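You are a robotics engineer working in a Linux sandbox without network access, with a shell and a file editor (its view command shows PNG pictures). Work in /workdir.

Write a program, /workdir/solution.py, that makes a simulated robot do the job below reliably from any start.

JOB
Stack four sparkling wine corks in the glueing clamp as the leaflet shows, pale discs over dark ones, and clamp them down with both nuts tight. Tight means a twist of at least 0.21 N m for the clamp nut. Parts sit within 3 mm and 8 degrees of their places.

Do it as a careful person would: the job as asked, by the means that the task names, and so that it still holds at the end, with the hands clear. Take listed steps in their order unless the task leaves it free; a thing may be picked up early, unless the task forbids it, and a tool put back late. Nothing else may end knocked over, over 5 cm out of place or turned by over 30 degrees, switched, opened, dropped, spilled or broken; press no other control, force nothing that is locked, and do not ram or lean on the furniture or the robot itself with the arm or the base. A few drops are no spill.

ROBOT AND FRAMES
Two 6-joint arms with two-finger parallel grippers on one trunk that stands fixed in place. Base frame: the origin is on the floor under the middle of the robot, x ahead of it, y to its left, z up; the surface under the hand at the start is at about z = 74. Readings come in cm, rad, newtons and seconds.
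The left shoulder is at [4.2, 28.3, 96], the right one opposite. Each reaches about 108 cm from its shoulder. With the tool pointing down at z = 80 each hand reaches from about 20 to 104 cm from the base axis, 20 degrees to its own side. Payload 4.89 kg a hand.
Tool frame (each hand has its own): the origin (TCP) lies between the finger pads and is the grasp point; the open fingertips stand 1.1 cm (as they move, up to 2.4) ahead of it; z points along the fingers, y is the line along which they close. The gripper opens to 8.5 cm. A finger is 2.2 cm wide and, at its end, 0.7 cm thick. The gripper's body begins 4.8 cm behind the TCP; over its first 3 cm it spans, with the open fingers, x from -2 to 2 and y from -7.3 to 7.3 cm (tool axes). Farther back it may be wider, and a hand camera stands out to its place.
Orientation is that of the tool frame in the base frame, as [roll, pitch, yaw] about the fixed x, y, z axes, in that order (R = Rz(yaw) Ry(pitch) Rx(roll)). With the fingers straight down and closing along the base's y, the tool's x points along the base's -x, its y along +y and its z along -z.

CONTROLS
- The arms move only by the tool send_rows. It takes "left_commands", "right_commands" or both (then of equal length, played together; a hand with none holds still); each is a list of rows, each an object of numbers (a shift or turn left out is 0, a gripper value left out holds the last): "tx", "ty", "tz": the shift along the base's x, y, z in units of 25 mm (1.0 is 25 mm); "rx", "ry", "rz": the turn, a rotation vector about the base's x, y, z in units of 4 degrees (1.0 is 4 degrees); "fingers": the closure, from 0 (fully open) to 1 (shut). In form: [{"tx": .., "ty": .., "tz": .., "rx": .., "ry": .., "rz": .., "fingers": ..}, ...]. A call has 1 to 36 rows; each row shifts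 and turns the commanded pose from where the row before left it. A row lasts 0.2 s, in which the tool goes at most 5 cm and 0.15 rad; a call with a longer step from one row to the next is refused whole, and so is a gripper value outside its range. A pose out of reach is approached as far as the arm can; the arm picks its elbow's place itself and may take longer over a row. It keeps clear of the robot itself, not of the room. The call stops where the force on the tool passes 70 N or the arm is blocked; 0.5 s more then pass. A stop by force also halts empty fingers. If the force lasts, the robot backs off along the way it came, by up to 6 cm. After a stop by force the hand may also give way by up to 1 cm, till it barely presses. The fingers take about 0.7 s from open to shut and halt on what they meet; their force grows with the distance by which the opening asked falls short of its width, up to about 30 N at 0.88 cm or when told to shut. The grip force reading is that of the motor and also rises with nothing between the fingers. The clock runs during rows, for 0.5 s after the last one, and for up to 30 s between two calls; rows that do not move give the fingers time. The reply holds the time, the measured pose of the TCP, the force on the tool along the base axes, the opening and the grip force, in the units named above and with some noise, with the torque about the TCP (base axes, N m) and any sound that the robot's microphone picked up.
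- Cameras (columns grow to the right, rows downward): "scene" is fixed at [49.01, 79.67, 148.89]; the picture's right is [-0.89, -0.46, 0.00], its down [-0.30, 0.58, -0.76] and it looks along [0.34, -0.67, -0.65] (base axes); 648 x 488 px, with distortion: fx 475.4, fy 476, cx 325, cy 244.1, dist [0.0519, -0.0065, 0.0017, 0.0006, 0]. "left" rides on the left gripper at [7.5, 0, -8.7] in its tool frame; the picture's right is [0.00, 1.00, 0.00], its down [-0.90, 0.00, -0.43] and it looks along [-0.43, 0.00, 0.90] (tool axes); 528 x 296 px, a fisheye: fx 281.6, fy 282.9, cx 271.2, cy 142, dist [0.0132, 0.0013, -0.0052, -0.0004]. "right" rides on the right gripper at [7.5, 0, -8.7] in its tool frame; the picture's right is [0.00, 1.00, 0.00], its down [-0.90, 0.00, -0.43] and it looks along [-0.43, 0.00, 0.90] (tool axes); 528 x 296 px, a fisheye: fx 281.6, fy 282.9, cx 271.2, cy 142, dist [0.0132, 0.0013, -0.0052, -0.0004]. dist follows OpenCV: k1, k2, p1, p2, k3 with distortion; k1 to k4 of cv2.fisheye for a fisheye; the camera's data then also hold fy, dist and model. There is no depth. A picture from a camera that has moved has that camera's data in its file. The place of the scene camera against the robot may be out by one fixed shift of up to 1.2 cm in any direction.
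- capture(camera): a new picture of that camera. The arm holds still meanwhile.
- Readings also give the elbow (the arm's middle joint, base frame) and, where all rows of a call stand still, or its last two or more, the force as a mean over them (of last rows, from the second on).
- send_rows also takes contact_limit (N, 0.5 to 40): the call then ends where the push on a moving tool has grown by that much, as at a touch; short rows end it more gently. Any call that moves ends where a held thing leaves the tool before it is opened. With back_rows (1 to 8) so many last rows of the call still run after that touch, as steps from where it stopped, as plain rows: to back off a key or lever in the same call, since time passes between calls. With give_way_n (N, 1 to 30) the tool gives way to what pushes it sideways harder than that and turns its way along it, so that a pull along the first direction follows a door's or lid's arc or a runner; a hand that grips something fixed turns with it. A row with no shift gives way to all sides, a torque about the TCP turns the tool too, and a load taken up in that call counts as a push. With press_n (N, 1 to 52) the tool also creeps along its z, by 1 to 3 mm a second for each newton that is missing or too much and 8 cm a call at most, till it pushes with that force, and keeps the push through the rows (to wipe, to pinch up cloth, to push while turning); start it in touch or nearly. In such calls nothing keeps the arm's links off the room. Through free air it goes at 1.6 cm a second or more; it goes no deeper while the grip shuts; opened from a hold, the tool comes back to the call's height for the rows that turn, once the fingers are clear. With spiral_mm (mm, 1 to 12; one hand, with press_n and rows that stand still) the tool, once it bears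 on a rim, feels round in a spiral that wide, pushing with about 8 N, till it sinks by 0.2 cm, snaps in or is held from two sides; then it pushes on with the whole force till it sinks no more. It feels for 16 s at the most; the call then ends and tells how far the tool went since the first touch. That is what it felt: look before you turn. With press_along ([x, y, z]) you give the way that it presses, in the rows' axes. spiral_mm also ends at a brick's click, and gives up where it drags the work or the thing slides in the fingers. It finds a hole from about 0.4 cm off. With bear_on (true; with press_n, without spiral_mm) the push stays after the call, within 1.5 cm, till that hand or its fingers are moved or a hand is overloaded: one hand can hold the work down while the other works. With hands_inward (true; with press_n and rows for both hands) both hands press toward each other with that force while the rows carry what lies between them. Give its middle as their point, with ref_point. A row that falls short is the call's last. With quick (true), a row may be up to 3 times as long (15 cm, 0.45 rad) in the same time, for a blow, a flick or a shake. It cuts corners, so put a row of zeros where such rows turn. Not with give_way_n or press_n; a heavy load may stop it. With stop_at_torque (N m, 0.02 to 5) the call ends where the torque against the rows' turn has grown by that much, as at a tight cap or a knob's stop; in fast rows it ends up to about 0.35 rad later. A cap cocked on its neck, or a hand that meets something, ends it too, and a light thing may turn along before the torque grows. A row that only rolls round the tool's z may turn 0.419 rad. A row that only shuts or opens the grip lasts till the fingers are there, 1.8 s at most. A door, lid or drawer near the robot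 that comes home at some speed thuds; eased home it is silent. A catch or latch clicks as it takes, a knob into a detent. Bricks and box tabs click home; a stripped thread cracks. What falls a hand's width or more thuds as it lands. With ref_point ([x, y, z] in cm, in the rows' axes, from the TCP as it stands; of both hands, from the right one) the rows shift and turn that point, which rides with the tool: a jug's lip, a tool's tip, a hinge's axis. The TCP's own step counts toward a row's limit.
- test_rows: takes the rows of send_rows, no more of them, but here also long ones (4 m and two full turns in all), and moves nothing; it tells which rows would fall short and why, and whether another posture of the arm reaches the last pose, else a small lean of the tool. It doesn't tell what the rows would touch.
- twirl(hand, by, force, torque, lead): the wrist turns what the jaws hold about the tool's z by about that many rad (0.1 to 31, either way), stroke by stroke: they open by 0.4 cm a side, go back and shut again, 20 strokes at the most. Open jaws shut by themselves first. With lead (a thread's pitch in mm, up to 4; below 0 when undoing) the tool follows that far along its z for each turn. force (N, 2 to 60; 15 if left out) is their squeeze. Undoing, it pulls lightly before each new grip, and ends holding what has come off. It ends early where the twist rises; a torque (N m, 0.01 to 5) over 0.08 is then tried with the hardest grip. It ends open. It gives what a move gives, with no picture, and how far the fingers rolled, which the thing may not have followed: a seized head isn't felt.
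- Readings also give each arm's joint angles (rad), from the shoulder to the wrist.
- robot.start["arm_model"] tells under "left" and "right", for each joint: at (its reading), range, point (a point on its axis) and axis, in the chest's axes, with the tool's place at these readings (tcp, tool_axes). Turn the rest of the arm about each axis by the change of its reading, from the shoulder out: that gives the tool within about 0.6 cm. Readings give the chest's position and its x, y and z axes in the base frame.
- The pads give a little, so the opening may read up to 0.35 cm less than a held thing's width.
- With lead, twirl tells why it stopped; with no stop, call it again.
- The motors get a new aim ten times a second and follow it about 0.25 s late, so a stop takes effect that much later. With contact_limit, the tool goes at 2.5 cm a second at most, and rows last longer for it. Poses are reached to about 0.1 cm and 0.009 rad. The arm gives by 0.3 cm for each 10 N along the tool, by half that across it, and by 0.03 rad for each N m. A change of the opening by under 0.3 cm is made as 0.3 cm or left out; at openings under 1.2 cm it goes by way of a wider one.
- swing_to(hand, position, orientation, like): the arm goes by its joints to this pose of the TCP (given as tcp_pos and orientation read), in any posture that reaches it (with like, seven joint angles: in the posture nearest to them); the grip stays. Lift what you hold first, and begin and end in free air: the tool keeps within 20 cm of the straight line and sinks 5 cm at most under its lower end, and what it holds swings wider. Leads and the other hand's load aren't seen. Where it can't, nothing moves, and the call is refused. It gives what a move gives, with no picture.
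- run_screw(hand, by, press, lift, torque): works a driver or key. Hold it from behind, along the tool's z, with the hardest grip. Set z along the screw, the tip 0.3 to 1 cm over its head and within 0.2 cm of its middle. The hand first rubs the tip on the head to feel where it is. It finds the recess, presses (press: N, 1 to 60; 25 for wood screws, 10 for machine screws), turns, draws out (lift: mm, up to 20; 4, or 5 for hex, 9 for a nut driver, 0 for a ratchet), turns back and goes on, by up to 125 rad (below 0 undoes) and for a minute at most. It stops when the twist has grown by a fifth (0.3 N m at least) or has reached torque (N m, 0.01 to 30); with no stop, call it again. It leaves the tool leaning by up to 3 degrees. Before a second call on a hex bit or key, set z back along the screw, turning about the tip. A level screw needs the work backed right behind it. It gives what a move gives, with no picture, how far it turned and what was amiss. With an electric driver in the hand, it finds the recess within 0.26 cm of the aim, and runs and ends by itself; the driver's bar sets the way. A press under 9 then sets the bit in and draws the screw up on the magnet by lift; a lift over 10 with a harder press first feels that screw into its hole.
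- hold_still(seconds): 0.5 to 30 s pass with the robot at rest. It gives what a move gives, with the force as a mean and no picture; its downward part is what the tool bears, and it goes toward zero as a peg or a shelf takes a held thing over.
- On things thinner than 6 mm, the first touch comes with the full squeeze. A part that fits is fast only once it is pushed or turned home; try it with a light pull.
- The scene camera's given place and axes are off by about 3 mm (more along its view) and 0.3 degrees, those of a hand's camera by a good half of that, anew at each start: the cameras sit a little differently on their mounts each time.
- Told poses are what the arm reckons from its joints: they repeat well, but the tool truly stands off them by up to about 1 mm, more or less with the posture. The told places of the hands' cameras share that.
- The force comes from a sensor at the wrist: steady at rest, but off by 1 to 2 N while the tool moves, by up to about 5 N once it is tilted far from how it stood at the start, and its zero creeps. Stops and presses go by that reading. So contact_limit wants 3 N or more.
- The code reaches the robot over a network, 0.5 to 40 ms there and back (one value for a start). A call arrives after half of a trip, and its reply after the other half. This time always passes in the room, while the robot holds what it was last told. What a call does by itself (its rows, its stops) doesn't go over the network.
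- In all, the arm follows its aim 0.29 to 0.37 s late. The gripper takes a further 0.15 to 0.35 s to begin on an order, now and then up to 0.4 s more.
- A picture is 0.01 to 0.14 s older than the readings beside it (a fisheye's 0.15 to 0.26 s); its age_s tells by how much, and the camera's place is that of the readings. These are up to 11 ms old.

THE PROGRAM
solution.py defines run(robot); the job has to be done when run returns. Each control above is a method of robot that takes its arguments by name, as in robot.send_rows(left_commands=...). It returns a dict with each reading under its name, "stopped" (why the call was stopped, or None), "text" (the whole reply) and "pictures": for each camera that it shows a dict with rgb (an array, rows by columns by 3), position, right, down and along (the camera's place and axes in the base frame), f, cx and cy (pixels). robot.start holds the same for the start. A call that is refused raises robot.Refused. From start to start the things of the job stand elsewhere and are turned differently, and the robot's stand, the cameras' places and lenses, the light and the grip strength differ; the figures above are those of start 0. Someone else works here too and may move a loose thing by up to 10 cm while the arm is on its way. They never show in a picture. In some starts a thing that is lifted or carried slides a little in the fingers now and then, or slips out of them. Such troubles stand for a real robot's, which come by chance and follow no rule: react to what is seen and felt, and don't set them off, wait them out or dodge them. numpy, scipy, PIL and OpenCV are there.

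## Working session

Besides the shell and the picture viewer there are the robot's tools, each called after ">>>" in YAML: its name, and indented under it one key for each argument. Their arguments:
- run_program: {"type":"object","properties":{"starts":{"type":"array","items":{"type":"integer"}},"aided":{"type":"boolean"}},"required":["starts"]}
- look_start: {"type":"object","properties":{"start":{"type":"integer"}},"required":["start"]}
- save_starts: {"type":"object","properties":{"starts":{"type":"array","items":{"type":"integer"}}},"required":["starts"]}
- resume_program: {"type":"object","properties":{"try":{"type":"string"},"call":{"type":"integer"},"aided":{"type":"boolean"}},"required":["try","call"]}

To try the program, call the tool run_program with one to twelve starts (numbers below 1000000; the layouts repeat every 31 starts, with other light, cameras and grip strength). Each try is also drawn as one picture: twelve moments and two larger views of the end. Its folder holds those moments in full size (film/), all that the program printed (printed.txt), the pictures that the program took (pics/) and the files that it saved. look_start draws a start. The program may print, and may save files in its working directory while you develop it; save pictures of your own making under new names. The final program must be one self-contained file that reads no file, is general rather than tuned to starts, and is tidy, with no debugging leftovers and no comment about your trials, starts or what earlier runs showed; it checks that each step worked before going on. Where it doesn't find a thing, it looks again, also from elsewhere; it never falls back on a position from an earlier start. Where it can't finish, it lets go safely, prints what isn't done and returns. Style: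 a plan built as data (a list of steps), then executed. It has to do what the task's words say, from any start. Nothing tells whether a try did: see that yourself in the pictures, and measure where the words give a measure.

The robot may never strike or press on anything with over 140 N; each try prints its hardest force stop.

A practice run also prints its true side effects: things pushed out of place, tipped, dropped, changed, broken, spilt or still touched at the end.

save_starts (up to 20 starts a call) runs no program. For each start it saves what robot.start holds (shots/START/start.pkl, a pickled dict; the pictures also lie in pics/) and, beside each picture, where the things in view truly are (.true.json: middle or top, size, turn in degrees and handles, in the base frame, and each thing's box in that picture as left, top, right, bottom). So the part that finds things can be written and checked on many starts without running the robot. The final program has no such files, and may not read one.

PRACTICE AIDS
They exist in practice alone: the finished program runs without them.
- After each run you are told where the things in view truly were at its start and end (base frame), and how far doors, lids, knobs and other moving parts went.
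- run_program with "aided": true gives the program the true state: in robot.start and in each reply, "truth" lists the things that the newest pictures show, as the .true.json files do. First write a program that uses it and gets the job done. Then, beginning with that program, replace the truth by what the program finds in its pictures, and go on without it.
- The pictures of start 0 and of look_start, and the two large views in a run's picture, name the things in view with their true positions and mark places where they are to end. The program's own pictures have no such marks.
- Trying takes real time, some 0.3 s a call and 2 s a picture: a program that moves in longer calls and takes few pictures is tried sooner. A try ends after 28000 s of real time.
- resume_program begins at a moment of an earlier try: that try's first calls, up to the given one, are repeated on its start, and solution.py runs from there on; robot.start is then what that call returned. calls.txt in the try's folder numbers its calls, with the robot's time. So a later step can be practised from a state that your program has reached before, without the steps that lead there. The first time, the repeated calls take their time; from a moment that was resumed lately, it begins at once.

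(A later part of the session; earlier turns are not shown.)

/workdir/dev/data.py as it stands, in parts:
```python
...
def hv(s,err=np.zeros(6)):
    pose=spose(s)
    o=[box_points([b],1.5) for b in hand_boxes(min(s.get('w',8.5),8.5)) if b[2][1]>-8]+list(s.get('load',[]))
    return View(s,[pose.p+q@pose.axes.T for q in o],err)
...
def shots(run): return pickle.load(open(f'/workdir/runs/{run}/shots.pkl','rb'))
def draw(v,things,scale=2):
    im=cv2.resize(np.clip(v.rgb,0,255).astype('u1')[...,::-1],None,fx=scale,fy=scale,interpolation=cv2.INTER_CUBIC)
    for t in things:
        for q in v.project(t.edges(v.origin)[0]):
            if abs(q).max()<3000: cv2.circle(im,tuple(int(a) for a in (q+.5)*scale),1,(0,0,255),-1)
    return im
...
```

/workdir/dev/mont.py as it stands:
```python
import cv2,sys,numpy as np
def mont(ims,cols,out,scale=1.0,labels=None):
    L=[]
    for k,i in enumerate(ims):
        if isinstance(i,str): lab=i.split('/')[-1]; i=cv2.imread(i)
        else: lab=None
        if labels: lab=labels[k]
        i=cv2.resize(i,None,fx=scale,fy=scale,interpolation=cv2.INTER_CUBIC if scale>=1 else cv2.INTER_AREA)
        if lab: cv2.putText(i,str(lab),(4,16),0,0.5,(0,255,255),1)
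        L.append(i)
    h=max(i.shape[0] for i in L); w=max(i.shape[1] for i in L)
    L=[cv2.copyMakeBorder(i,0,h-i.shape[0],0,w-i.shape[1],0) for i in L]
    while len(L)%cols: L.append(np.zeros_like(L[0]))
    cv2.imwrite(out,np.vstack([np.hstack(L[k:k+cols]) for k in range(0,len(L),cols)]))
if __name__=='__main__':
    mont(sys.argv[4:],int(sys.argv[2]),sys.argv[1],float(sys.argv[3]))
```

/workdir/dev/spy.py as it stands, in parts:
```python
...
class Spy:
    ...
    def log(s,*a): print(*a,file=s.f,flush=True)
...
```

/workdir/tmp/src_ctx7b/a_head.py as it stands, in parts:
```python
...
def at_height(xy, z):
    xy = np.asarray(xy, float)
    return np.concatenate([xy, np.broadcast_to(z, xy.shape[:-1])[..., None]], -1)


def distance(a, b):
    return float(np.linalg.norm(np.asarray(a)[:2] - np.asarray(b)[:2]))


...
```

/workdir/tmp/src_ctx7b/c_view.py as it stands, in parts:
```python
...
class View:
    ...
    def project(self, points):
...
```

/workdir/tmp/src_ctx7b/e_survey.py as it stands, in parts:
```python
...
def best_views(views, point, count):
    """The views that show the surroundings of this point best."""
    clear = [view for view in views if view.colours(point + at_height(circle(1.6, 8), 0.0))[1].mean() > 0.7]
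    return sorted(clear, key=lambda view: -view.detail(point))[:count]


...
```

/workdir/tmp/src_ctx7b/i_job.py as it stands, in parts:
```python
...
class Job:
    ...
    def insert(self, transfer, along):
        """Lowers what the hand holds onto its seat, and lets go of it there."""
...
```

>>> run_program:
  starts: [58,59,61,39,49,51,54,60,55,57,33,37]
  aided: true

```text
start 58: the program ran to its end; ended at 1640 s after 619 calls; force stops 0; side effects: none; picture: runs/029_start58/film.png
truly, at the start (base frame, cm): clamp base middle [90.9, 5.6, 79.5], turned -85.0 degrees; cork body middle [75.5, 37.9, 76.2], turned -97.0 degrees; dark cork disc middle [78.3, -14.1, 76.1], turned -89.0 degrees; pale cork disc middle [71.9, -14.2, 76.1], turned -89.0 degrees; press pad middle [78.8, 1.8, 75.2], turned 105.0 degrees; cork body middle [76.5, 45.0, 76.2], turned -97.0 degrees; dark cork disc middle [78.4, -19.7, 76.1], turned -89.0 degrees; pale cork disc middle [72.0, -19.8, 76.1], turned -89.0 degrees; press pad middle [94.4, -36.2, 75.2], turned 30.0 degrees; cork body middle [68.8, 38.7, 76.2], turned -97.0 degrees; dark cork disc middle [78.5, -25.3, 76.1], turned -89.0 degrees; pale cork disc middle [72.1, -25.4, 76.1], turned -89.0 degrees; press pad middle [64.5, -9.7, 75.2], turned 148.0 degrees; cork body middle [69.7, 45.9, 76.2], turned -97.0 degrees; dark cork disc middle [78.6, -30.9, 76.1], turned -89.0 degrees; pale cork disc middle [72.2, -31.0, 76.1], turned -89.0 degrees
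truly, at the end (base frame, cm): clamp base middle [89.1, 4.6, 79.5], turned -94.0 degrees; cork body middle [88.9, 1.8, 77.2], turned -62.0 degrees; dark cork disc middle [89.7, 13.0, 79.3], turned -93.0 degrees; pale cork disc middle [89.7, 13.0, 79.9], turned -94.0 degrees; press pad middle [89.7, 13.0, 81.4], turned 102.0 degrees; cork body middle [89.3, 7.4, 77.2], turned -102.0 degrees; dark cork disc middle [89.3, 7.4, 79.3], turned -131.0 degrees; pale cork disc middle [89.3, 7.4, 79.9], turned -93.0 degrees; press pad middle [89.4, 7.4, 81.3], turned -164.0 degrees; cork body middle [88.5, -3.8, 77.2], turned 85.0 degrees; dark cork disc middle [88.5, -3.8, 79.3], turned -94.0 degrees; pale cork disc middle [88.9, 1.8, 79.8], turned -92.0 degrees; press pad middle [88.5, -3.8, 81.3], turned 120.0 degrees; cork body middle [89.7, 13.0, 77.2], turned -102.0 degrees; dark cork disc middle [88.9, 1.8, 79.3], turned 8.0 degrees; pale cork disc middle [88.5, -3.8, 79.8], turned 8.0 degrees
put a body into cage 3: the part slipped out of the fingers
put a pad into cage 2: the part slipped out of the fingers
Done: four corks are stacked and both nuts are tight.
calls 619 clock 1639.7 shots 134

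start 59: the program ran to its end; ended at 992 s after 559 calls; force stops 0; side effects: none; picture: runs/029_start59/film.png
truly, at the start (base frame, cm): clamp base middle [84.6, 19.4, 79.5], turned -179.0 degrees; cork body middle [79.8, 41.1, 76.2], turned -102.0 degrees; dark cork disc middle [87.6, -13.7, 76.1], turned -94.0 degrees; pale cork disc middle [81.2, -13.3, 76.1], turned -94.0 degrees; press pad middle [97.5, -35.4, 75.2], turned 130.0 degrees; cork body middle [81.3, 48.2, 76.2], turned -102.0 degrees; dark cork disc middle [87.2, -19.3, 76.1], turned -94.0 degrees; pale cork disc middle [80.8, -18.8, 76.1], turned -94.0 degrees; press pad middle [76.6, 3.3, 75.2], turned 169.0 degrees; cork body middle [73.1, 42.6, 76.2], turned -102.0 degrees; dark cork disc middle [86.8, -24.9, 76.1], turned -94.0 degrees; pale cork disc middle [80.4, -24.4, 76.1], turned -94.0 degrees; press pad middle [63.5, -22.5, 75.2], turned -58.0 degrees; cork body middle [74.7, 49.6, 76.2], turned -102.0 degrees; dark cork disc middle [86.4, -30.5, 76.1], turned -94.0 degrees; pale cork disc middle [80.0, -30.0, 76.1], turned -94.0 degrees
truly, at the end (base frame, cm): clamp base middle [79.0, 18.9, 79.5], turned 179.0 degrees; cork body middle [81.8, 18.8, 77.2], turned -103.0 degrees; dark cork disc middle [87.6, -13.7, 76.1], turned -94.0 degrees; pale cork disc middle [81.2, -13.3, 76.1], turned -94.0 degrees; press pad middle [97.5, -35.4, 75.2], turned 130.0 degrees; cork body middle [87.4, 18.6, 77.2], turned -108.0 degrees; dark cork disc middle [87.2, -19.3, 76.1], turned -94.0 degrees; pale cork disc middle [80.8, -18.8, 76.1], turned -94.0 degrees; press pad middle [76.6, 3.3, 75.2], turned 169.0 degrees; cork body middle [72.7, 53.7, 75.9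], turned 78.0 degrees; dark cork disc middle [86.8, -24.9, 76.1], turned -94.0 degrees; pale cork disc middle [80.4, -24.4, 76.1], turned -94.0 degrees; press pad middle [63.5, -22.5, 75.2], turned -58.0 degrees; cork body middle [76.2, 18.9, 77.2], turned -103.0 degrees; dark cork disc middle [86.4, -30.5, 76.1], turned -94.0 degrees; pale cork disc middle [80.0, -30.0, 76.1], turned -94.0 degrees
put a body into cage 4: the part slipped out of the fingers
put a body into cage 4: the fallen body is out of reach
put a body into cage 4: the fallen body is out of reach
put a body into cage 4: the fallen body is out of reach
put a body into cage 4: the fallen body is out of reach
put a body into cage 4: the fallen body is out of reach
put a body into cage 4: the fallen body is out of reach
put a body into cage 4: the fallen body is out of reach
Not done: put a body into cage 4; put a dark disc into cage 1; put a dark disc into cage 2; put a dark disc into cage 3; put a dark disc into cage 4; put a pale disc into cage 1; put a pale disc into cage 2; put a pale disc into cage 3; put a pale disc into cage 4; put a pad into cage 1; put a pad into cage 2; put a pad into cage 3; put a pad into cage 4; keep the clamp within reach; lay the bar on the pads; set a nut on stud 1; set a nut on stud 2; run nut 1 down; run nut 2 down; tighten both nuts; take the hands clear
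calls 559 clock 991.9 shots 147

start 61: the program ran to its end; ended at 1394 s after 731 calls; force stops 0; side effects: none; picture: runs/029_start61/film.png
truly, at the start (base frame, cm): clamp base middle [84.9, 21.7, 79.5], turned 179.0 degrees; cork body middle [77.4, 39.9, 76.2], turned -96.0 degrees; dark cork disc middle [78.2, -13.6, 76.1], turned -90.0 degrees; pale cork disc middle [71.8, -13.6, 76.1], turned -90.0 degrees; press pad middle [69.1, -42.0, 75.2], turned -126.0 degrees; cork body middle [78.2, 47.1, 76.2], turned -96.0 degrees; dark cork disc middle [78.2, -19.2, 76.1], turned -90.0 degrees; pale cork disc middle [71.8, -19.2, 76.1], turned -90.0 degrees; press pad middle [81.5, -41.3, 75.2], turned 72.0 degrees; cork body middle [70.6, 40.7, 76.2], turned -96.0 degrees; dark cork disc middle [78.2, -24.8, 76.1], turned -90.0 degrees; pale cork disc middle [71.8, -24.8, 76.1], turned -90.0 degrees; press pad middle [66.7, -2.7, 75.2], turned 26.0 degrees; cork body middle [71.4, 47.8, 76.2], turned -96.0 degrees; dark cork disc middle [78.2, -30.4, 76.1], turned -90.0 degrees; pale cork disc middle [71.8, -30.4, 76.1], turned -90.0 degrees
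truly, at the end (base frame, cm): clamp base middle [79.7, 22.8, 79.5], turned 178.0 degrees; cork body middle [82.5, 22.8, 77.2], turned -98.0 degrees; dark cork disc middle [88.1, 22.6, 79.3], turned -92.0 degrees; pale cork disc middle [71.8, -13.6, 76.1], turned -90.0 degrees; press pad middle [69.1, -42.0, 75.2], turned -126.0 degrees; cork body middle [88.1, 22.6, 77.2], turned -100.0 degrees; dark cork disc middle [82.5, 22.8, 79.3], turned -54.0 degrees; pale cork disc middle [71.8, -19.2, 76.1], turned -90.0 degrees; press pad middle [81.5, -41.3, 75.2], turned 72.0 degrees; cork body middle [71.4, 23.1, 77.2], turned -99.0 degrees; dark cork disc middle [91.2, 22.5, 76.8], turned -112.0 degrees; pale cork disc middle [71.8, -24.8, 76.1], turned -90.0 degrees; press pad middle [66.7, -2.7, 75.2], turned 26.0 degrees; cork body middle [76.9, 22.9, 77.2], turned -97.0 degrees; dark cork disc middle [76.9, 22.9, 79.3], turned -90.0 degrees; pale cork disc middle [71.8, -30.4, 76.1], turned -90.0 degrees
put a dark disc into cage 1: the part slipped out of the fingers
put a dark disc into cage 4: no loose dark disc is to be seen
put a dark disc into cage 4: no loose dark disc is to be seen
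put a dark disc into cage 4: no loose dark disc is to be seen
put a dark disc into cage 4: no loose dark disc is to be seen
put a dark disc into cage 4: no loose dark disc is to be seen
put a dark disc into cage 4: no loose dark disc is to be seen
put a dark disc into cage 4: no loose dark disc is to be seen
put a dark disc into cage 4: no loose dark disc is to be seen
Not done: put a dark disc into cage 4; put a pale disc into cage 1; put a pale disc into cage 2; put a pale disc into cage 3; put a pale disc into cage 4; put a pad into cage 1; put a pad into cage 2; put a pad into cage 3; put a pad into cage 4; keep the clamp within reach; lay the bar on the pads; set a nut on stud 1; set a nut on stud 2; run nut 1 down; run nut 2 down; tighten both nuts; take the hands clear
calls 731 clock 1394.1 shots 201

start 39: the program ran to its end; ended at 1465 s after 782 calls; force stops 0; side effects: none; picture: runs/029_start39/film.png
truly, at the start (base frame, cm): clamp base middle [82.3, 11.1, 79.5], turned -90.0 degrees; cork body middle [83.8, 45.1, 76.2], turned -66.0 degrees; dark cork disc middle [76.1, -11.4, 76.1], turned -83.0 degrees; pale cork disc middle [69.7, -12.1, 76.1], turned -83.0 degrees; press pad middle [92.5, 12.1, 75.2], turned -135.0 degrees; cork body middle [80.8, 51.6, 76.2], turned -66.0 degrees; dark cork disc middle [76.8, -16.9, 76.1], turned -83.0 degrees; pale cork disc middle [70.4, -17.7, 76.1], turned -83.0 degrees; press pad middle [69.2, 7.6, 75.2], turned 3.0 degrees; cork body middle [77.6, 42.3, 76.2], turned -66.0 degrees; dark cork disc middle [77.5, -22.5, 76.1], turned -83.0 degrees; pale cork disc middle [71.1, -23.3, 76.1], turned -83.0 degrees; press pad middle [73.6, -41.9, 75.2], turned 171.0 degrees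; cork body middle [74.6, 48.8, 76.2], turned -66.0 degrees; dark cork disc middle [78.1, -28.0, 76.1], turned -83.0 degrees; pale cork disc middle [71.8, -28.8, 76.1], turned -83.0 degrees
truly, at the end (base frame, cm): clamp base middle [82.3, 11.1, 79.5], turned -90.0 degrees; cork body middle [82.3, 8.4, 77.2], turned -65.0 degrees; dark cork disc middle [82.2, 19.5, 79.3], turned -83.0 degrees; pale cork disc middle [69.7, -12.1, 76.1], turned -83.0 degrees; press pad middle [92.5, 12.1, 75.2], turned -135.0 degrees; cork body middle [82.2, 19.5, 77.2], turned -67.0 degrees; dark cork disc middle [80.3, -15.0, 75.0], turned -76.0 degrees; pale cork disc middle [70.4, -17.7, 76.1], turned -83.0 degrees; press pad middle [69.2, 7.6, 75.2], turned 3.0 degrees; cork body middle [82.4, 2.8, 77.2], turned -76.0 degrees; dark cork disc middle [82.2, 13.9, 79.3], turned -106.0 degrees; pale cork disc middle [71.1, -23.3, 76.1], turned -83.0 degrees; press pad middle [73.6, -41.9, 75.2], turned 171.0 degrees; cork body middle [82.3, 13.9, 77.2], turned -65.0 degrees; dark cork disc middle [82.3, 8.3, 79.3], turned -152.0 degrees; pale cork disc middle [71.8, -28.8, 76.1], turned -83.0 degrees
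put a body into cage 4: the part slipped out of the fingers
put a body into cage 4: a part has fallen onto the clamp
put a dark disc into cage 2: the part slipped out of the fingers
put a dark disc into cage 4: the fallen dark disc is out of reach
put a dark disc into cage 4: the fallen dark disc is out of reach
put a dark disc into cage 4: the fallen dark disc is out of reach
put a dark disc into cage 4: the fallen dark disc is out of reach
put a dark disc into cage 4: the fallen dark disc is out of reach
put a dark disc into cage 4: the fallen dark disc is out of reach
put a dark disc into cage 4: the fallen dark disc is out of reach
put a dark disc into cage 4: the fallen dark disc is out of reach
Not done: put a dark disc into cage 4; put a pale disc into cage 1; put a pale disc into cage 2; put a pale disc into cage 3; put a pale disc into cage 4; put a pad into cage 1; put a pad into cage 2; put a pad into cage 3; put a pad into cage 4; keep the clamp within reach; lay the bar on the pads; set a nut on stud 1; set a nut on stud 2; run nut 1 down; run nut 2 down; tighten both nuts; take the hands clear
calls 782 clock 1464.5 shots 202

start 49: the program ran to its end; ended at 1103 s after 591 calls; force stops 0; side effects: glue body on the floor; picture: runs/029_start49/film.png
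truly, at the start (base frame, cm): clamp base middle [85.7, 9.8, 79.5], turned -124.0 degrees; cork body middle [80.0, 43.7, 76.2], turned -70.0 degrees; dark cork disc middle [73.7, -13.4, 76.1], turned -96.0 degrees; pale cork disc middle [67.3, -12.7, 76.1], turned -96.0 degrees; press pad middle [64.9, -39.5, 75.2], turned -146.0 degrees; cork body middle [77.5, 50.5, 76.2], turned -70.0 degrees; dark cork disc middle [73.1, -18.9, 76.1], turned -96.0 degrees; pale cork disc middle [66.8, -18.3, 76.1], turned -96.0 degrees; press pad middle [91.4, -15.0, 75.2], turned 62.0 degrees; cork body middle [73.6, 41.4, 76.2], turned -70.0 degrees; dark cork disc middle [72.6, -24.5, 76.1], turned -96.0 degrees; pale cork disc middle [66.2, -23.8, 76.1], turned -96.0 degrees; press pad middle [84.6, -15.7, 75.2], turned 66.0 degrees; cork body middle [71.1, 48.1, 76.2], turned -70.0 degrees; dark cork disc middle [72.0, -30.1, 76.1], turned -96.0 degrees; pale cork disc middle [65.6, -29.4, 76.1], turned -96.0 degrees
truly, at the end (base frame, cm): clamp base middle [85.5, 9.9, 79.5], turned -123.0 degrees; cork body middle [87.0, 12.3, 77.2], turned -73.0 degrees; dark cork disc middle [73.7, -13.4, 76.1], turned -96.0 degrees; pale cork disc middle [67.3, -12.7, 76.1], turned -96.0 degrees; press pad middle [64.9, -39.5, 75.2], turned -146.0 degrees; cork body middle [90.1, 17.0, 77.2], turned -71.0 degrees; dark cork disc middle [73.1, -18.9, 76.1], turned -96.0 degrees; pale cork disc middle [66.8, -18.3, 76.1], turned -96.0 degrees; press pad middle [91.4, -15.0, 75.2], turned 62.0 degrees; cork body middle [65.1, 54.2, 1.8], turned 9.0 degrees; dark cork disc middle [72.6, -24.5, 76.1], turned -96.0 degrees; pale cork disc middle [66.2, -23.8, 76.1], turned -96.0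 degrees; press pad middle [84.6, -15.7, 75.2], turned 66.0 degrees; cork body middle [84.0, 7.6, 77.2], turned -74.0 degrees; dark cork disc middle [72.0, -30.1, 76.1], turned -96.0 degrees; pale cork disc middle [65.6, -29.4, 76.1], turned -96.0 degrees
put a body into cage 4: the part slipped out of the fingers
put a body into cage 4: no loose body is to be seen
put a body into cage 4: no loose body is to be seen
put a body into cage 4: no loose body is to be seen
put a body into cage 4: no loose body is to be seen
put a body into cage 4: no loose body is to be seen
put a body into cage 4: no loose body is to be seen
put a body into cage 4: no loose body is to be seen
Not done: put a body into cage 4; put a dark disc into cage 1; put a dark disc into cage 2; put a dark disc into cage 3; put a dark disc into cage 4; put a pale disc into cage 1; put a pale disc into cage 2; put a pale disc into cage 3; put a pale disc into cage 4; put a pad into cage 1; put a pad into cage 2; put a pad into cage 3; put a pad into cage 4; keep the clamp within reach; lay the bar on the pads; set a nut on stud 1; set a nut on stud 2; run nut 1 down; run nut 2 down; tighten both nuts; take the hands clear
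calls 591 clock 1103.3 shots 164

start 51: the program ran to its end; ended at 1637 s after 867 calls; force stops 0; side effects: none; picture: runs/029_start51/film.png
truly, at the start (base frame, cm): clamp base middle [83.2, 8.2, 79.5], turned -90.0 degrees; cork body middle [79.7, 44.9, 76.2], turned -61.0 degrees; dark cork disc middle [87.7, -16.5, 76.1], turned -120.0 degrees; pale cork disc middle [82.2, -13.3, 76.1], turned -120.0 degrees; press pad middle [93.3, 5.1, 75.2], turned 104.0 degrees; cork body middle [76.2, 51.2, 76.2], turned -61.0 degrees; dark cork disc middle [84.9, -21.3, 76.1], turned -120.0 degrees; pale cork disc middle [79.3, -18.1, 76.1], turned -120.0 degrees; press pad middle [91.7, 16.9, 75.2], turned -132.0 degrees; cork body middle [73.7, 41.6, 76.2], turned -61.0 degrees; dark cork disc middle [82.1, -26.2, 76.1], turned -120.0 degrees; pale cork disc middle [76.5, -22.9, 76.1], turned -120.0 degrees; press pad middle [98.7, -6.1, 75.2], turned 59.0 degrees; cork body middle [70.3, 47.9, 76.2], turned -61.0 degrees; dark cork disc middle [79.3, -31.0, 76.1], turned -120.0 degrees; pale cork disc middle [73.7, -27.8, 76.1], turned -120.0 degrees
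truly, at the end (base frame, cm): clamp base middle [83.2, 8.2, 79.5], turned -90.0 degrees; cork body middle [83.2, 5.4, 77.2], turned -43.0 degrees; dark cork disc middle [83.3, 16.5, 79.3], turned 1.0 degrees; pale cork disc middle [83.3, 16.6, 79.9], turned -171.0 degrees; press pad middle [83.3, 10.9, 81.4], turned 44.0 degrees; cork body middle [83.2, -0.2, 77.2], turned -143.0 degrees; dark cork disc middle [83.3, 11.0, 79.3], turned -121.0 degrees; pale cork disc middle [83.3, 11.0, 79.9], turned -171.0 degrees; press pad middle [83.3, 16.5, 81.4], turned -133.0 degrees; cork body middle [83.3, 16.6, 77.2], turned 19.0 degrees; dark cork disc middle [83.2, -0.2, 79.3], turned -122.0 degrees; pale cork disc middle [83.3, 5.4, 79.9], turned -122.0 degrees; press pad middle [83.3, 5.4, 81.4], turned 99.0 degrees; cork body middle [83.2, 11.0, 77.2], turned -61.0 degrees; dark cork disc middle [83.2, 5.4, 79.3], turned -20.0 degrees; pale cork disc middle [83.2, -0.2, 79.9], turned -123.0 degrees
put a body into cage 1: the part slipped out of the fingers
put a dark disc into cage 1: the part slipped out of the fingers
put a dark disc into cage 1: a part has fallen onto the clamp
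put a pad into cage 4: the part slipped out of the fingers
put a pad into cage 4: the fallen pad is out of reach
put a pad into cage 4: the fallen pad is out of reach
put a pad into cage 4: the fallen pad is out of reach
put a pad into cage 4: the fallen pad is out of reach
put a pad into cage 4: the fallen pad is out of reach
put a pad into cage 4: the fallen pad is out of reach
put a pad into cage 4: the fallen pad is out of reach
Not done: put a pad into cage 4; keep the clamp within reach; lay the bar on the pads; set a nut on stud 1; set a nut on stud 2; run nut 1 down; run nut 2 down; tighten both nuts; take the hands clear
calls 867 clock 1636.9 shots 218

start 54: the program ran to its end; ended at 1546 s after 794 calls; force stops 1, the hardest at 70 N; side effects: none; picture: runs/029_start54/film.png
truly, at the start (base frame, cm): clamp base middle [88.6, 14.1, 79.5], turned 142.0 degrees; cork body middle [83.4, 38.6, 76.2], turned -86.0 degrees; dark cork disc middle [79.3, -9.9, 76.1], turned -84.0 degrees; pale cork disc middle [72.9, -10.6, 76.1], turned -84.0 degrees; press pad middle [64.4, -21.7, 75.2], turned 172.0 degrees; cork body middle [82.9, 45.8, 76.2], turned -86.0 degrees; dark cork disc middle [79.9, -15.5, 76.1], turned -84.0 degrees; pale cork disc middle [73.5, -16.1, 76.1], turned -84.0 degrees; press pad middle [65.2, -32.6, 75.2], turned 171.0 degrees; cork body middle [76.6, 38.1, 76.2], turned -86.0 degrees; dark cork disc middle [80.4, -21.1, 76.1], turned -84.0 degrees; pale cork disc middle [74.1, -21.7, 76.1], turned -84.0 degrees; press pad middle [90.5, -21.0, 75.2], turned 178.0 degrees; cork body middle [76.1, 45.3, 76.2], turned -86.0 degrees; dark cork disc middle [81.0, -26.6, 76.1], turned -84.0 degrees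; pale cork disc middle [74.6, -27.3, 76.1], turned -84.0 degrees
truly, at the end (base frame, cm): clamp base middle [79.3, 20.2, 79.5], turned 147.0 degrees; cork body middle [86.3, 15.5, 77.2], turned -88.0 degrees; dark cork disc middle [72.2, 24.7, 79.3], turned -86.0 degrees; pale cork disc middle [72.2, 24.8, 79.9], turned -87.0 degrees; press pad middle [64.4, -21.7, 75.2], turned 172.0 degrees; cork body middle [81.6, 18.6, 77.2], turned -88.0 degrees; dark cork disc middle [76.9, 21.7, 79.3], turned -87.0 degrees; pale cork disc middle [74.6, -6.5, 74.3], turned -101.0 degrees; press pad middle [65.2, -32.6, 75.2], turned 171.0 degrees; cork body middle [76.9, 21.7, 77.2], turned 178.0 degrees; dark cork disc middle [81.6, 18.6, 79.3], turned -86.0 degrees; pale cork disc middle [76.9, 21.7, 79.9], turned -71.0 degrees; press pad middle [90.5, -21.0, 75.2], turned 178.0 degrees; cork body middle [72.2, 24.7, 77.2], turned -86.0 degrees; dark cork disc middle [86.3, 15.5, 79.3], turned -76.0 degrees; pale cork disc middle [81.6, 18.6, 79.9], turned -67.0 degrees
put a body into cage 2: the part slipped out of the fingers
put a pale disc into cage 2: the part slipped out of the fingers
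put a pale disc into cage 3: the fingers did not shut on the pale disc
put a pale disc into cage 4: the fingers did not shut on the pale disc
put a pale disc into cage 4: the fallen pale disc is out of reach
put a pale disc into cage 4: the fingers did not shut on the pale disc
put a pale disc into cage 4: the fallen pale disc is out of reach
put a pale disc into cage 4: the fallen pale disc is out of reach
put a pale disc into cage 4: the fallen pale disc is out of reach
put a pale disc into cage 4: the fallen pale disc is out of reach
put a pale disc into cage 4: the fallen pale disc is out of reach
Not done: put a pale disc into cage 4; put a pad into cage 1; put a pad into cage 2; put a pad into cage 3; put a pad into cage 4; keep the clamp within reach; lay the bar on the pads; set a nut on stud 1; set a nut on stud 2; run nut 1 down; run nut 2 down; tighten both nuts; take the hands clear
calls 794 clock 1545.8 shots 206

start 60: the program ran to its end; ended at 1787 s after 700 calls; force stops 0; side effects: none; picture: runs/029_start60/film.png
truly, at the start (base frame, cm): clamp base middle [86.0, 20.4, 79.5], turned 170.0 degrees; cork body middle [75.3, 39.3, 76.2], turned -91.0 degrees; dark cork disc middle [80.7, -1.7, 76.1], turned -83.0 degrees; pale cork disc middle [74.4, -2.5, 76.1], turned -83.0 degrees; press pad middle [84.4, 7.2, 75.2], turned 166.0 degrees; cork body middle [75.4, 46.5, 76.2], turned -91.0 degrees; dark cork disc middle [81.4, -7.3, 76.1], turned -83.0 degrees; pale cork disc middle [75.1, -8.1, 76.1], turned -83.0 degrees; press pad middle [91.2, -0.4, 75.2], turned 162.0 degrees; cork body middle [68.5, 39.5, 76.2], turned -91.0 degrees; dark cork disc middle [82.1, -12.8, 76.1], turned -83.0 degrees; pale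 cork disc middle [75.7, -13.6, 76.1], turned -83.0 degrees; press pad middle [91.7, -27.1, 75.2], turned -125.0 degrees; cork body middle [68.6, 46.7, 76.2], turned -91.0 degrees; dark cork disc middle [82.8, -18.4, 76.1], turned -83.0 degrees; pale cork disc middle [76.4, -19.2, 76.1], turned -83.0 degrees
truly, at the end (base frame, cm): clamp base middle [78.7, 21.9, 79.5], turned 168.0 degrees; cork body middle [86.9, 20.2, 77.2], turned -94.0 degrees; dark cork disc middle [76.0, 22.5, 79.3], turned -85.0 degrees; pale cork disc middle [70.5, 23.6, 79.9], turned -83.0 degrees; press pad middle [81.5, 21.4, 81.4], turned 164.0 degrees; cork body middle [81.5, 21.4, 77.2], turned -93.0 degrees; dark cork disc middle [86.9, 20.2, 79.3], turned -87.0 degrees; pale cork disc middle [76.0, 22.5, 79.9], turned -84.0 degrees; press pad middle [86.9, 20.2, 81.3], turned -169.0 degrees; cork body middle [76.0, 22.5, 77.2], turned -94.0 degrees; dark cork disc middle [81.5, 21.4, 79.3], turned -66.0 degrees; pale cork disc middle [81.5, 21.4, 79.9], turned -84.0 degrees; press pad middle [70.5, 23.6, 81.4], turned -123.0 degrees; cork body middle [70.5, 23.6, 77.2], turned -104.0 degrees; dark cork disc middle [70.5, 23.6, 79.3], turned -83.0 degrees; pale cork disc middle [86.9, 20.2, 79.9], turned -76.0 degrees
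put a dark disc into cage 3: the part slipped out of the fingers
put a pale disc into cage 4: the part slipped out of the fingers
put a pad into cage 4: the part slipped out of the fingers
Done: four corks are stacked and both nuts are tight.
calls 700 clock 1786.6 shots 187

start 55: the program ran to its end; ended at 1713 s after 653 calls; force stops 0; side effects: none; picture: runs/029_start55/film.png
truly, at the start (base frame, cm): clamp base middle [94.3, 8.4, 79.5], turned -75.0 degrees; cork body middle [89.1, 42.5, 76.2], turned -122.0 degrees; dark cork disc middle [80.5, -19.1, 76.1], turned -119.0 degrees; pale cork disc middle [74.9, -16.0, 76.1], turned -119.0 degrees; press pad middle [95.7, -20.5, 75.2], turned 47.0 degrees; cork body middle [92.9, 48.6, 76.2], turned -122.0 degrees; dark cork disc middle [77.8, -24.0, 76.1], turned -119.0 degrees; pale cork disc middle [72.2, -20.9, 76.1], turned -119.0 degrees; press pad middle [92.0, -43.7, 75.2], turned 107.0 degrees; cork body middle [83.3, 46.1, 76.2], turned -122.0 degrees; dark cork disc middle [75.1, -28.9, 76.1], turned -119.0 degrees; pale cork disc middle [69.5, -25.8, 76.1], turned -119.0 degrees; press pad middle [82.4, 0.2, 75.2], turned -175.0 degrees; cork body middle [87.1, 52.2, 76.2], turned -122.0 degrees; dark cork disc middle [72.4, -33.8, 76.1], turned -119.0 degrees; pale cork disc middle [66.8, -30.7, 76.1], turned -119.0 degrees
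truly, at the end (base frame, cm): clamp base middle [88.2, 6.3, 79.5], turned -93.0 degrees; cork body middle [87.9, -2.1, 77.2], turned -125.0 degrees; dark cork disc middle [88.6, 14.7, 79.3], turned -20.0 degrees; pale cork disc middle [88.6, 14.7, 79.8], turned -122.0 degrees; press pad middle [88.1, 3.5, 81.4], turned 50.0 degrees; cork body middle [88.4, 9.2, 77.2], turned -126.0 degrees; dark cork disc middle [88.4, 9.2, 79.3], turned -146.0 degrees; pale cork disc middle [88.4, 9.1, 79.9], turned -63.0 degrees; press pad middle [88.4, 9.2, 81.3], turned -90.0 degrees; cork body middle [88.1, 3.5, 77.2], turned -125.0 degrees; dark cork disc middle [87.8, -2.0, 79.3], turned -54.0 degrees; pale cork disc middle [88.1, 3.5, 79.9], turned -132.0 degrees; press pad middle [88.6, 14.7, 81.3], turned -179.0 degrees; cork body middle [88.6, 14.7, 77.2], turned -125.0 degrees; dark cork disc middle [88.1, 3.6, 79.3], turned -2.0 degrees; pale cork disc middle [87.8, -2.1, 79.9], turned -20.0 degrees
bring the clamp within reach: the part slipped out of the fingers
bring the clamp within reach: the part slipped out of the fingers
put a pale disc into cage 2: the part slipped out of the fingers
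put a pad into cage 3: the part slipped out of the fingers
Done: four corks are stacked and both nuts are tight.
calls 653 clock 1713.3 shots 151

start 57: the program ran to its end; ended at 1073 s after 566 calls; force stops 0; side effects: none; picture: runs/029_start57/film.png
truly, at the start (base frame, cm): clamp base middle [84.4, 12.0, 79.5], turned -90.0 degrees; cork body middle [89.3, 43.4, 76.2], turned -85.0 degrees; dark cork disc middle [76.2, -13.2, 76.1], turned -74.0 degrees; pale cork disc middle [70.0, -14.9, 76.1], turned -74.0 degrees; press pad middle [78.3, -41.3, 75.2], turned -30.0 degrees; cork body middle [88.7, 50.5, 76.2], turned -85.0 degrees; dark cork disc middle [77.7, -18.6, 76.1], turned -74.0 degrees; pale cork disc middle [71.5, -20.3, 76.1], turned -74.0 degrees; press pad middle [71.6, 7.4, 75.2], turned 45.0 degrees; cork body middle [82.5, 42.8, 76.2], turned -85.0 degrees; dark cork disc middle [79.2, -24.0, 76.1], turned -74.0 degrees; pale cork disc middle [73.0, -25.7, 76.1], turned -74.0 degrees; press pad middle [66.7, -3.9, 75.2], turned 90.0 degrees; cork body middle [81.9, 50.0, 76.2], turned -85.0 degrees; dark cork disc middle [80.7, -29.4, 76.1], turned -74.0 degrees; pale cork disc middle [74.5, -31.1, 76.1], turned -74.0 degrees
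truly, at the end (base frame, cm): clamp base middle [84.2, 12.0, 79.5], turned -90.0 degrees; cork body middle [88.3, 39.3, 76.6], turned -138.0 degrees; dark cork disc middle [76.2, -13.2, 76.1], turned -74.0 degrees; pale cork disc middle [70.0, -14.9, 76.1], turned -74.0 degrees; press pad middle [78.3, -41.3, 75.2], turned -30.0 degrees; cork body middle [84.3, 20.4, 77.2], turned -86.0 degrees; dark cork disc middle [77.7, -18.6, 76.1], turned -74.0 degrees; pale cork disc middle [71.5, -20.3, 76.1], turned -74.0 degrees; press pad middle [71.6, 7.4, 75.2], turned 45.0 degrees; cork body middle [84.2, 9.3, 77.2], turned -56.0 degrees; dark cork disc middle [79.2, -24.0, 76.1], turned -74.0 degrees; pale cork disc middle [73.0, -25.7, 76.1], turned -74.0 degrees; press pad middle [66.7, -3.9, 75.2], turned 90.0 degrees; cork body middle [84.3, 14.8, 77.2], turned -86.0 degrees; dark cork disc middle [80.7, -29.4, 76.1], turned -74.0 degrees; pale cork disc middle [74.5, -31.1, 76.1], turned -74.0 degrees
put a body into cage 3: the part slipped out of the fingers
put a body into cage 4: no loose body is to be seen
put a body into cage 4: no loose body is to be seen
put a body into cage 4: a part has fallen onto the clamp
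put a body into cage 4: the part slipped out of the fingers
put a body into cage 4: no loose body is to be seen
put a body into cage 4: a part has fallen onto the clamp
put a body into cage 4: the part slipped out of the fingers
put a body into cage 4: no loose body is to be seen
Not done: put a body into cage 4; put a dark disc into cage 1; put a dark disc into cage 2; put a dark disc into cage 3; put a dark disc into cage 4; put a pale disc into cage 1; put a pale disc into cage 2; put a pale disc into cage 3; put a pale disc into cage 4; put a pad into cage 1; put a pad into cage 2; put a pad into cage 3; put a pad into cage 4; keep the clamp within reach; lay the bar on the pads; set a nut on stud 1; set a nut on stud 2; run nut 1 down; run nut 2 down; tighten both nuts; take the hands clear
calls 566 clock 1072.7 shots 177

start 33: the program ran to its end; ended at 1578 s after 774 calls; force stops 0; side effects: none; picture: runs/029_start33/film.png
truly, at the start (base frame, cm): clamp base middle [95.6, 12.4, 79.5], turned 101.0 degrees; cork body middle [91.6, 45.1, 76.2], turned -72.0 degrees; dark cork disc middle [80.1, -15.8, 76.1], turned -105.0 degrees; pale cork disc middle [73.9, -14.2, 76.1], turned -105.0 degrees; press pad middle [93.2, -7.2, 75.2], turned -35.0 degrees; cork body middle [89.3, 51.9, 76.2], turned -72.0 degrees; dark cork disc middle [78.7, -21.3, 76.1], turned -105.0 degrees; pale cork disc middle [72.5, -19.6, 76.1], turned -105.0 degrees; press pad middle [89.8, -28.4, 75.2], turned -34.0 degrees; cork body middle [85.1, 42.9, 76.2], turned -72.0 degrees; dark cork disc middle [77.3, -26.7, 76.1], turned -105.0 degrees; pale cork disc middle [71.1, -25.1, 76.1], turned -105.0 degrees; press pad middle [89.1, -23.0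, 75.2], turned -12.0 degrees; cork body middle [82.9, 49.8, 76.2], turned -72.0 degrees; dark cork disc middle [75.9, -32.1, 76.1], turned -105.0 degrees; pale cork disc middle [69.7, -30.5, 76.1], turned -105.0 degrees
truly, at the end (base frame, cm): clamp base middle [88.4, 9.4, 79.5], turned 77.0 degrees; cork body middle [86.5, 1.3, 77.2], turned 50.0 degrees; dark cork disc middle [90.3, 17.6, 79.3], turned 179.0 degrees; pale cork disc middle [73.9, -14.2, 76.1], turned -105.0 degrees; press pad middle [94.5, -9.5, 75.2], turned -25.0 degrees; cork body middle [90.3, 17.6, 77.2], turned -75.0 degrees; dark cork disc middle [82.9, -21.6, 74.8], turned -119.0 degrees; pale cork disc middle [72.5, -19.6, 76.1], turned -105.0 degrees; press pad middle [89.8, -28.4, 75.2], turned -34.0 degrees; cork body middle [87.8, 6.7, 77.2], turned -55.0 degrees; dark cork disc middle [89.0, 12.2, 79.3], turned -157.0 degrees; pale cork disc middle [71.1, -25.1, 76.1], turned -105.0 degrees; press pad middle [89.1, -23.0, 75.2], turned -12.0 degrees; cork body middle [89.0, 12.1, 77.2], turned -75.0 degrees; dark cork disc middle [87.8, 6.7, 79.3], turned -8.0 degrees; pale cork disc middle [69.7, -30.5, 76.1], turned -105.0 degrees
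bring the clamp within reach: the fingers did not shut on the nut
bring the clamp within reach: the part slipped out of the fingers
put a body into cage 3: the part slipped out of the fingers
put a dark disc into cage 2: the part slipped out of the fingers
put a dark disc into cage 4: the fallen dark disc is out of reach
put a dark disc into cage 4: the fallen dark disc is out of reach
put a dark disc into cage 4: the fallen dark disc is out of reach
put a dark disc into cage 4: the fallen dark disc is out of reach
put a dark disc into cage 4: the fallen dark disc is out of reach
put a dark disc into cage 4: the fallen dark disc is out of reach
put a dark disc into cage 4: the fallen dark disc is out of reach
put a dark disc into cage 4: the fallen dark disc is out of reach
Not done: put a dark disc into cage 4; put a pale disc into cage 1; put a pale disc into cage 2; put a pale disc into cage 3; put a pale disc into cage 4; put a pad into cage 1; put a pad into cage 2; put a pad into cage 3; put a pad into cage 4; keep the clamp within reach; lay the bar on the pads; set a nut on stud 1; set a nut on stud 2; run nut 1 down; run nut 2 down; tighten both nuts; take the hands clear
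calls 774 clock 1578.0 shots 206

start 37: the program ran to its end; ended at 1020 s after 547 calls; force stops 0; side effects: none; picture: runs/029_start37/film.png
truly, at the start (base frame, cm): clamp base middle [82.9, 7.6, 79.5], turned -95.0 degrees; cork body middle [77.8, 31.8, 76.2], turned -80.0 degrees; dark cork disc middle [75.9, -14.8, 76.1], turned -72.0 degrees; pale cork disc middle [69.8, -16.7, 76.1], turned -72.0 degrees; press pad middle [96.0, 3.6, 75.2], turned -67.0 degrees; cork body middle [76.6, 38.9, 76.2], turned -80.0 degrees; dark cork disc middle [77.6, -20.1, 76.1], turned -72.0 degrees; pale cork disc middle [71.5, -22.1, 76.1], turned -72.0 degrees; press pad middle [98.4, -12.3, 75.2], turned 14.0 degrees; cork body middle [71.1, 30.7, 76.2], turned -80.0 degrees; dark cork disc middle [79.3, -25.4, 76.1], turned -72.0 degrees; pale cork disc middle [73.2, -27.4, 76.1], turned -72.0 degrees; press pad middle [88.6, -18.4, 75.2], turned -41.0 degrees; cork body middle [69.9, 37.8, 76.2], turned -80.0 degrees; dark cork disc middle [81.0, -30.8, 76.1], turned -72.0 degrees; pale cork disc middle [74.9, -32.7, 76.1], turned -72.0 degrees
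truly, at the end (base frame, cm): clamp base middle [82.8, 7.6, 79.5], turned -96.0 degrees; cork body middle [83.1, 10.4, 77.2], turned -57.0 degrees; dark cork disc middle [75.9, -14.8, 76.1], turned -72.0 degrees; pale cork disc middle [69.8, -16.7, 76.1], turned -72.0 degrees; press pad middle [96.0, 3.6, 75.2], turned -67.0 degrees; cork body middle [78.9, 41.3, 75.9], turned -9.0 degrees; dark cork disc middle [77.6, -20.1, 76.1], turned -72.0 degrees; pale cork disc middle [71.5, -22.1, 76.1], turned -72.0 degrees; press pad middle [98.4, -12.3, 75.2], turned 14.0 degrees; cork body middle [83.7, 16.0, 77.2], turned -55.0 degrees; dark cork disc middle [79.3, -25.4, 76.1], turned -72.0 degrees; pale cork disc middle [73.2, -27.4, 76.1], turned -72.0 degrees; press pad middle [88.6, -18.4, 75.2], turned -41.0 degrees; cork body middle [82.5, 4.9, 77.2], turned -76.0 degrees; dark cork disc middle [81.0, -30.8, 76.1], turned -72.0 degrees; pale cork disc middle [74.9, -32.7, 76.1], turned -72.0 degrees
put a body into cage 1: the part slipped out of the fingers
put a body into cage 2: the body is not where it was
put a body into cage 4: the fallen body is out of reach
put a body into cage 4: the fallen body is out of reach
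put a body into cage 4: a part has fallen onto the clamp
put a body into cage 4: the part slipped out of the fingers
put a body into cage 4: the fallen body is out of reach
put a body into cage 4: the fallen body is out of reach
put a body into cage 4: the fallen body is out of reach
put a body into cage 4: the fallen body is out of reach
Not done: put a body into cage 4; put a dark disc into cage 1; put a dark disc into cage 2; put a dark disc into cage 3; put a dark disc into cage 4; put a pale disc into cage 1; put a pale disc into cage 2; put a pale disc into cage 3; put a pale disc into cage 4; put a pad into cage 1; put a pad into cage 2; put a pad into cage 3; put a pad into cage 4; keep the clamp within reach; lay the bar on the pads; set a nut on stud 1; set a nut on stud 2; run nut 1 down; run nut 2 down; tighten both nuts; take the hands clear
calls 547 clock 1019.9 shots 150
```

```bash
cd /workdir; cat > tmp/t5.py <<'E'
import sys; sys.path.insert(0,'dev')
from data import *
ims=[];labs=[]
for n,kind,xy in((59,'body',(72.7,53.7)),(37,'body',(78.9,41.3)),(57,'body',(88.3,39.3)),(61,'dark',(91.2,22.5)),(39,'dark',(80.3,-15)),(33,'dark',(82.9,-21.6)),(54,'pale',(74.6,-6.5)),(51,'pad',None)):
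    run=f'029_start{n}'; S=shots(run)
    L=[l for l in open(f'runs/{run}/log.txt') if l.startswith('NOTE inspect')]
    if xy is None: xy=[float(x) for x in L[-1].split('[')[2].split()[:2]]
    T=[t for s in S[-30:] for t in s['truth'] if kind in t['name'] and distance(t['centre'],xy)<2]
    print(n,T[-1]['centre'] if T else None,T[-1]['tilt'] if T else None,[l.split('->')[1].strip() for l in L[-3:]])
    V=[hv(s,s['err']) for s in S[-30:]]; p=at_height(xy,75.5); v=best_views(V,p,1)[0]
    im=cv2.copyMakeBorder(draw(v,[],2),200,200,200,200,0); x,y=(v.project(p)*2).astype(int)+200
    ims.append(im[y-140:y+140,x-160:x+160]); labs.append(n)
mont(ims,4,'tmp/a.png',1,labs)
E
python3 tmp/t5.py; grep -h "NOTE stack" runs/029*/log.txt | awk '{printf "%s/%s/%s ",$3,$4,$5}'; echo; grep -n "STOP" runs/029_start54/log.txt | grep -v "feel\|work_in" | cut -c1-220
```

```text
59 [72.7, 53.7, 75.9] 90 ['body [72.7  53.58 74.4 ] 90 167.63 0.65', 'body [72.68 53.58 74.4 ] 90 167.32 0.65', 'body [72.67 53.59 74.4 ] 90 167.79 0.65']
37 [78.9, 41.3, 75.9] 90 ['body [78.9  41.33 74.4 ] 90 80.01 0.67', 'body [78.89 41.3  74.4 ] 90 79.95 0.66', 'body [78.81 41.35 74.4 ] 90 83.38 0.66']
57 [88.3, 39.3, 76.6] 62 ['body [88.35 39.25 74.4 ] 90 101.69 0.39', 'body [88.24 39.69 74.4 ] 20 301.27 0.38', 'body [88.23 39.74 74.4 ] 90 92.6 0.36']
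61 [91.2, 22.5, 76.8] 120 []
39 [80.3, -15.0, 75.0] 27 ['dark disc [ 80.34 -14.94  74.  ] 20 7.18 0.76', 'dark disc [ 80.32 -14.94  74.  ] 20 6.97 0.75', 'dark disc [ 80.38 -14.95  74.  ] 20 370.82 0.75']
33 [82.9, -21.6, 74.8] 22 ['dark disc [ 82.94 -21.58  74.  ] 20 -9.82 0.8', 'dark disc [ 82.91 -21.55  74.  ] 20 344.32 0.78', 'dark disc [ 82.93 -21.53  74.  ] 20 -11.13 0.79']
54 [74.6, -6.5, 74.3] 0 ['pale disc [74.58 -6.6  74.  ] 20 154.82 0.69', 'pale disc [74.58 -6.6  74.  ] 20 26.03 0.69', 'pale disc [74.6  -6.62 74.  ] 20 156.25 0.69']
51 [85.3, -10.0, 75.2] 118 ['pad [ 85.9  -10.25  74.  ] 118 163.77 0.47', 'pad [ 85.92 -10.24  74.  ] 118 163.96 0.48', 'pad [ 85.88 -10.25  74.  ] 118 164.3 0.47']
left/0/-0.16 left/0/-0.16 left/0/-0.15 left/0/-0.12 left/0/-0.11 left/10/-0.09 left/10/-0.11 left/0/-0.13 left/10/-0.13 left/10/-0.15 right/10/-0.16 left/0/-0.12 left/0/-0.12 left/0/-0.11 left/0/-0.11 
431:  #337 t721.2 l grip<hold<take<take_ 1r  [75.46, -4.78, 77.15] y-80.1 l20.2 F[-2.5, 1.4, 5.5] g15.1 w0.0 STOP stopped in row 1 (left hand): the force on the tool passed i
```

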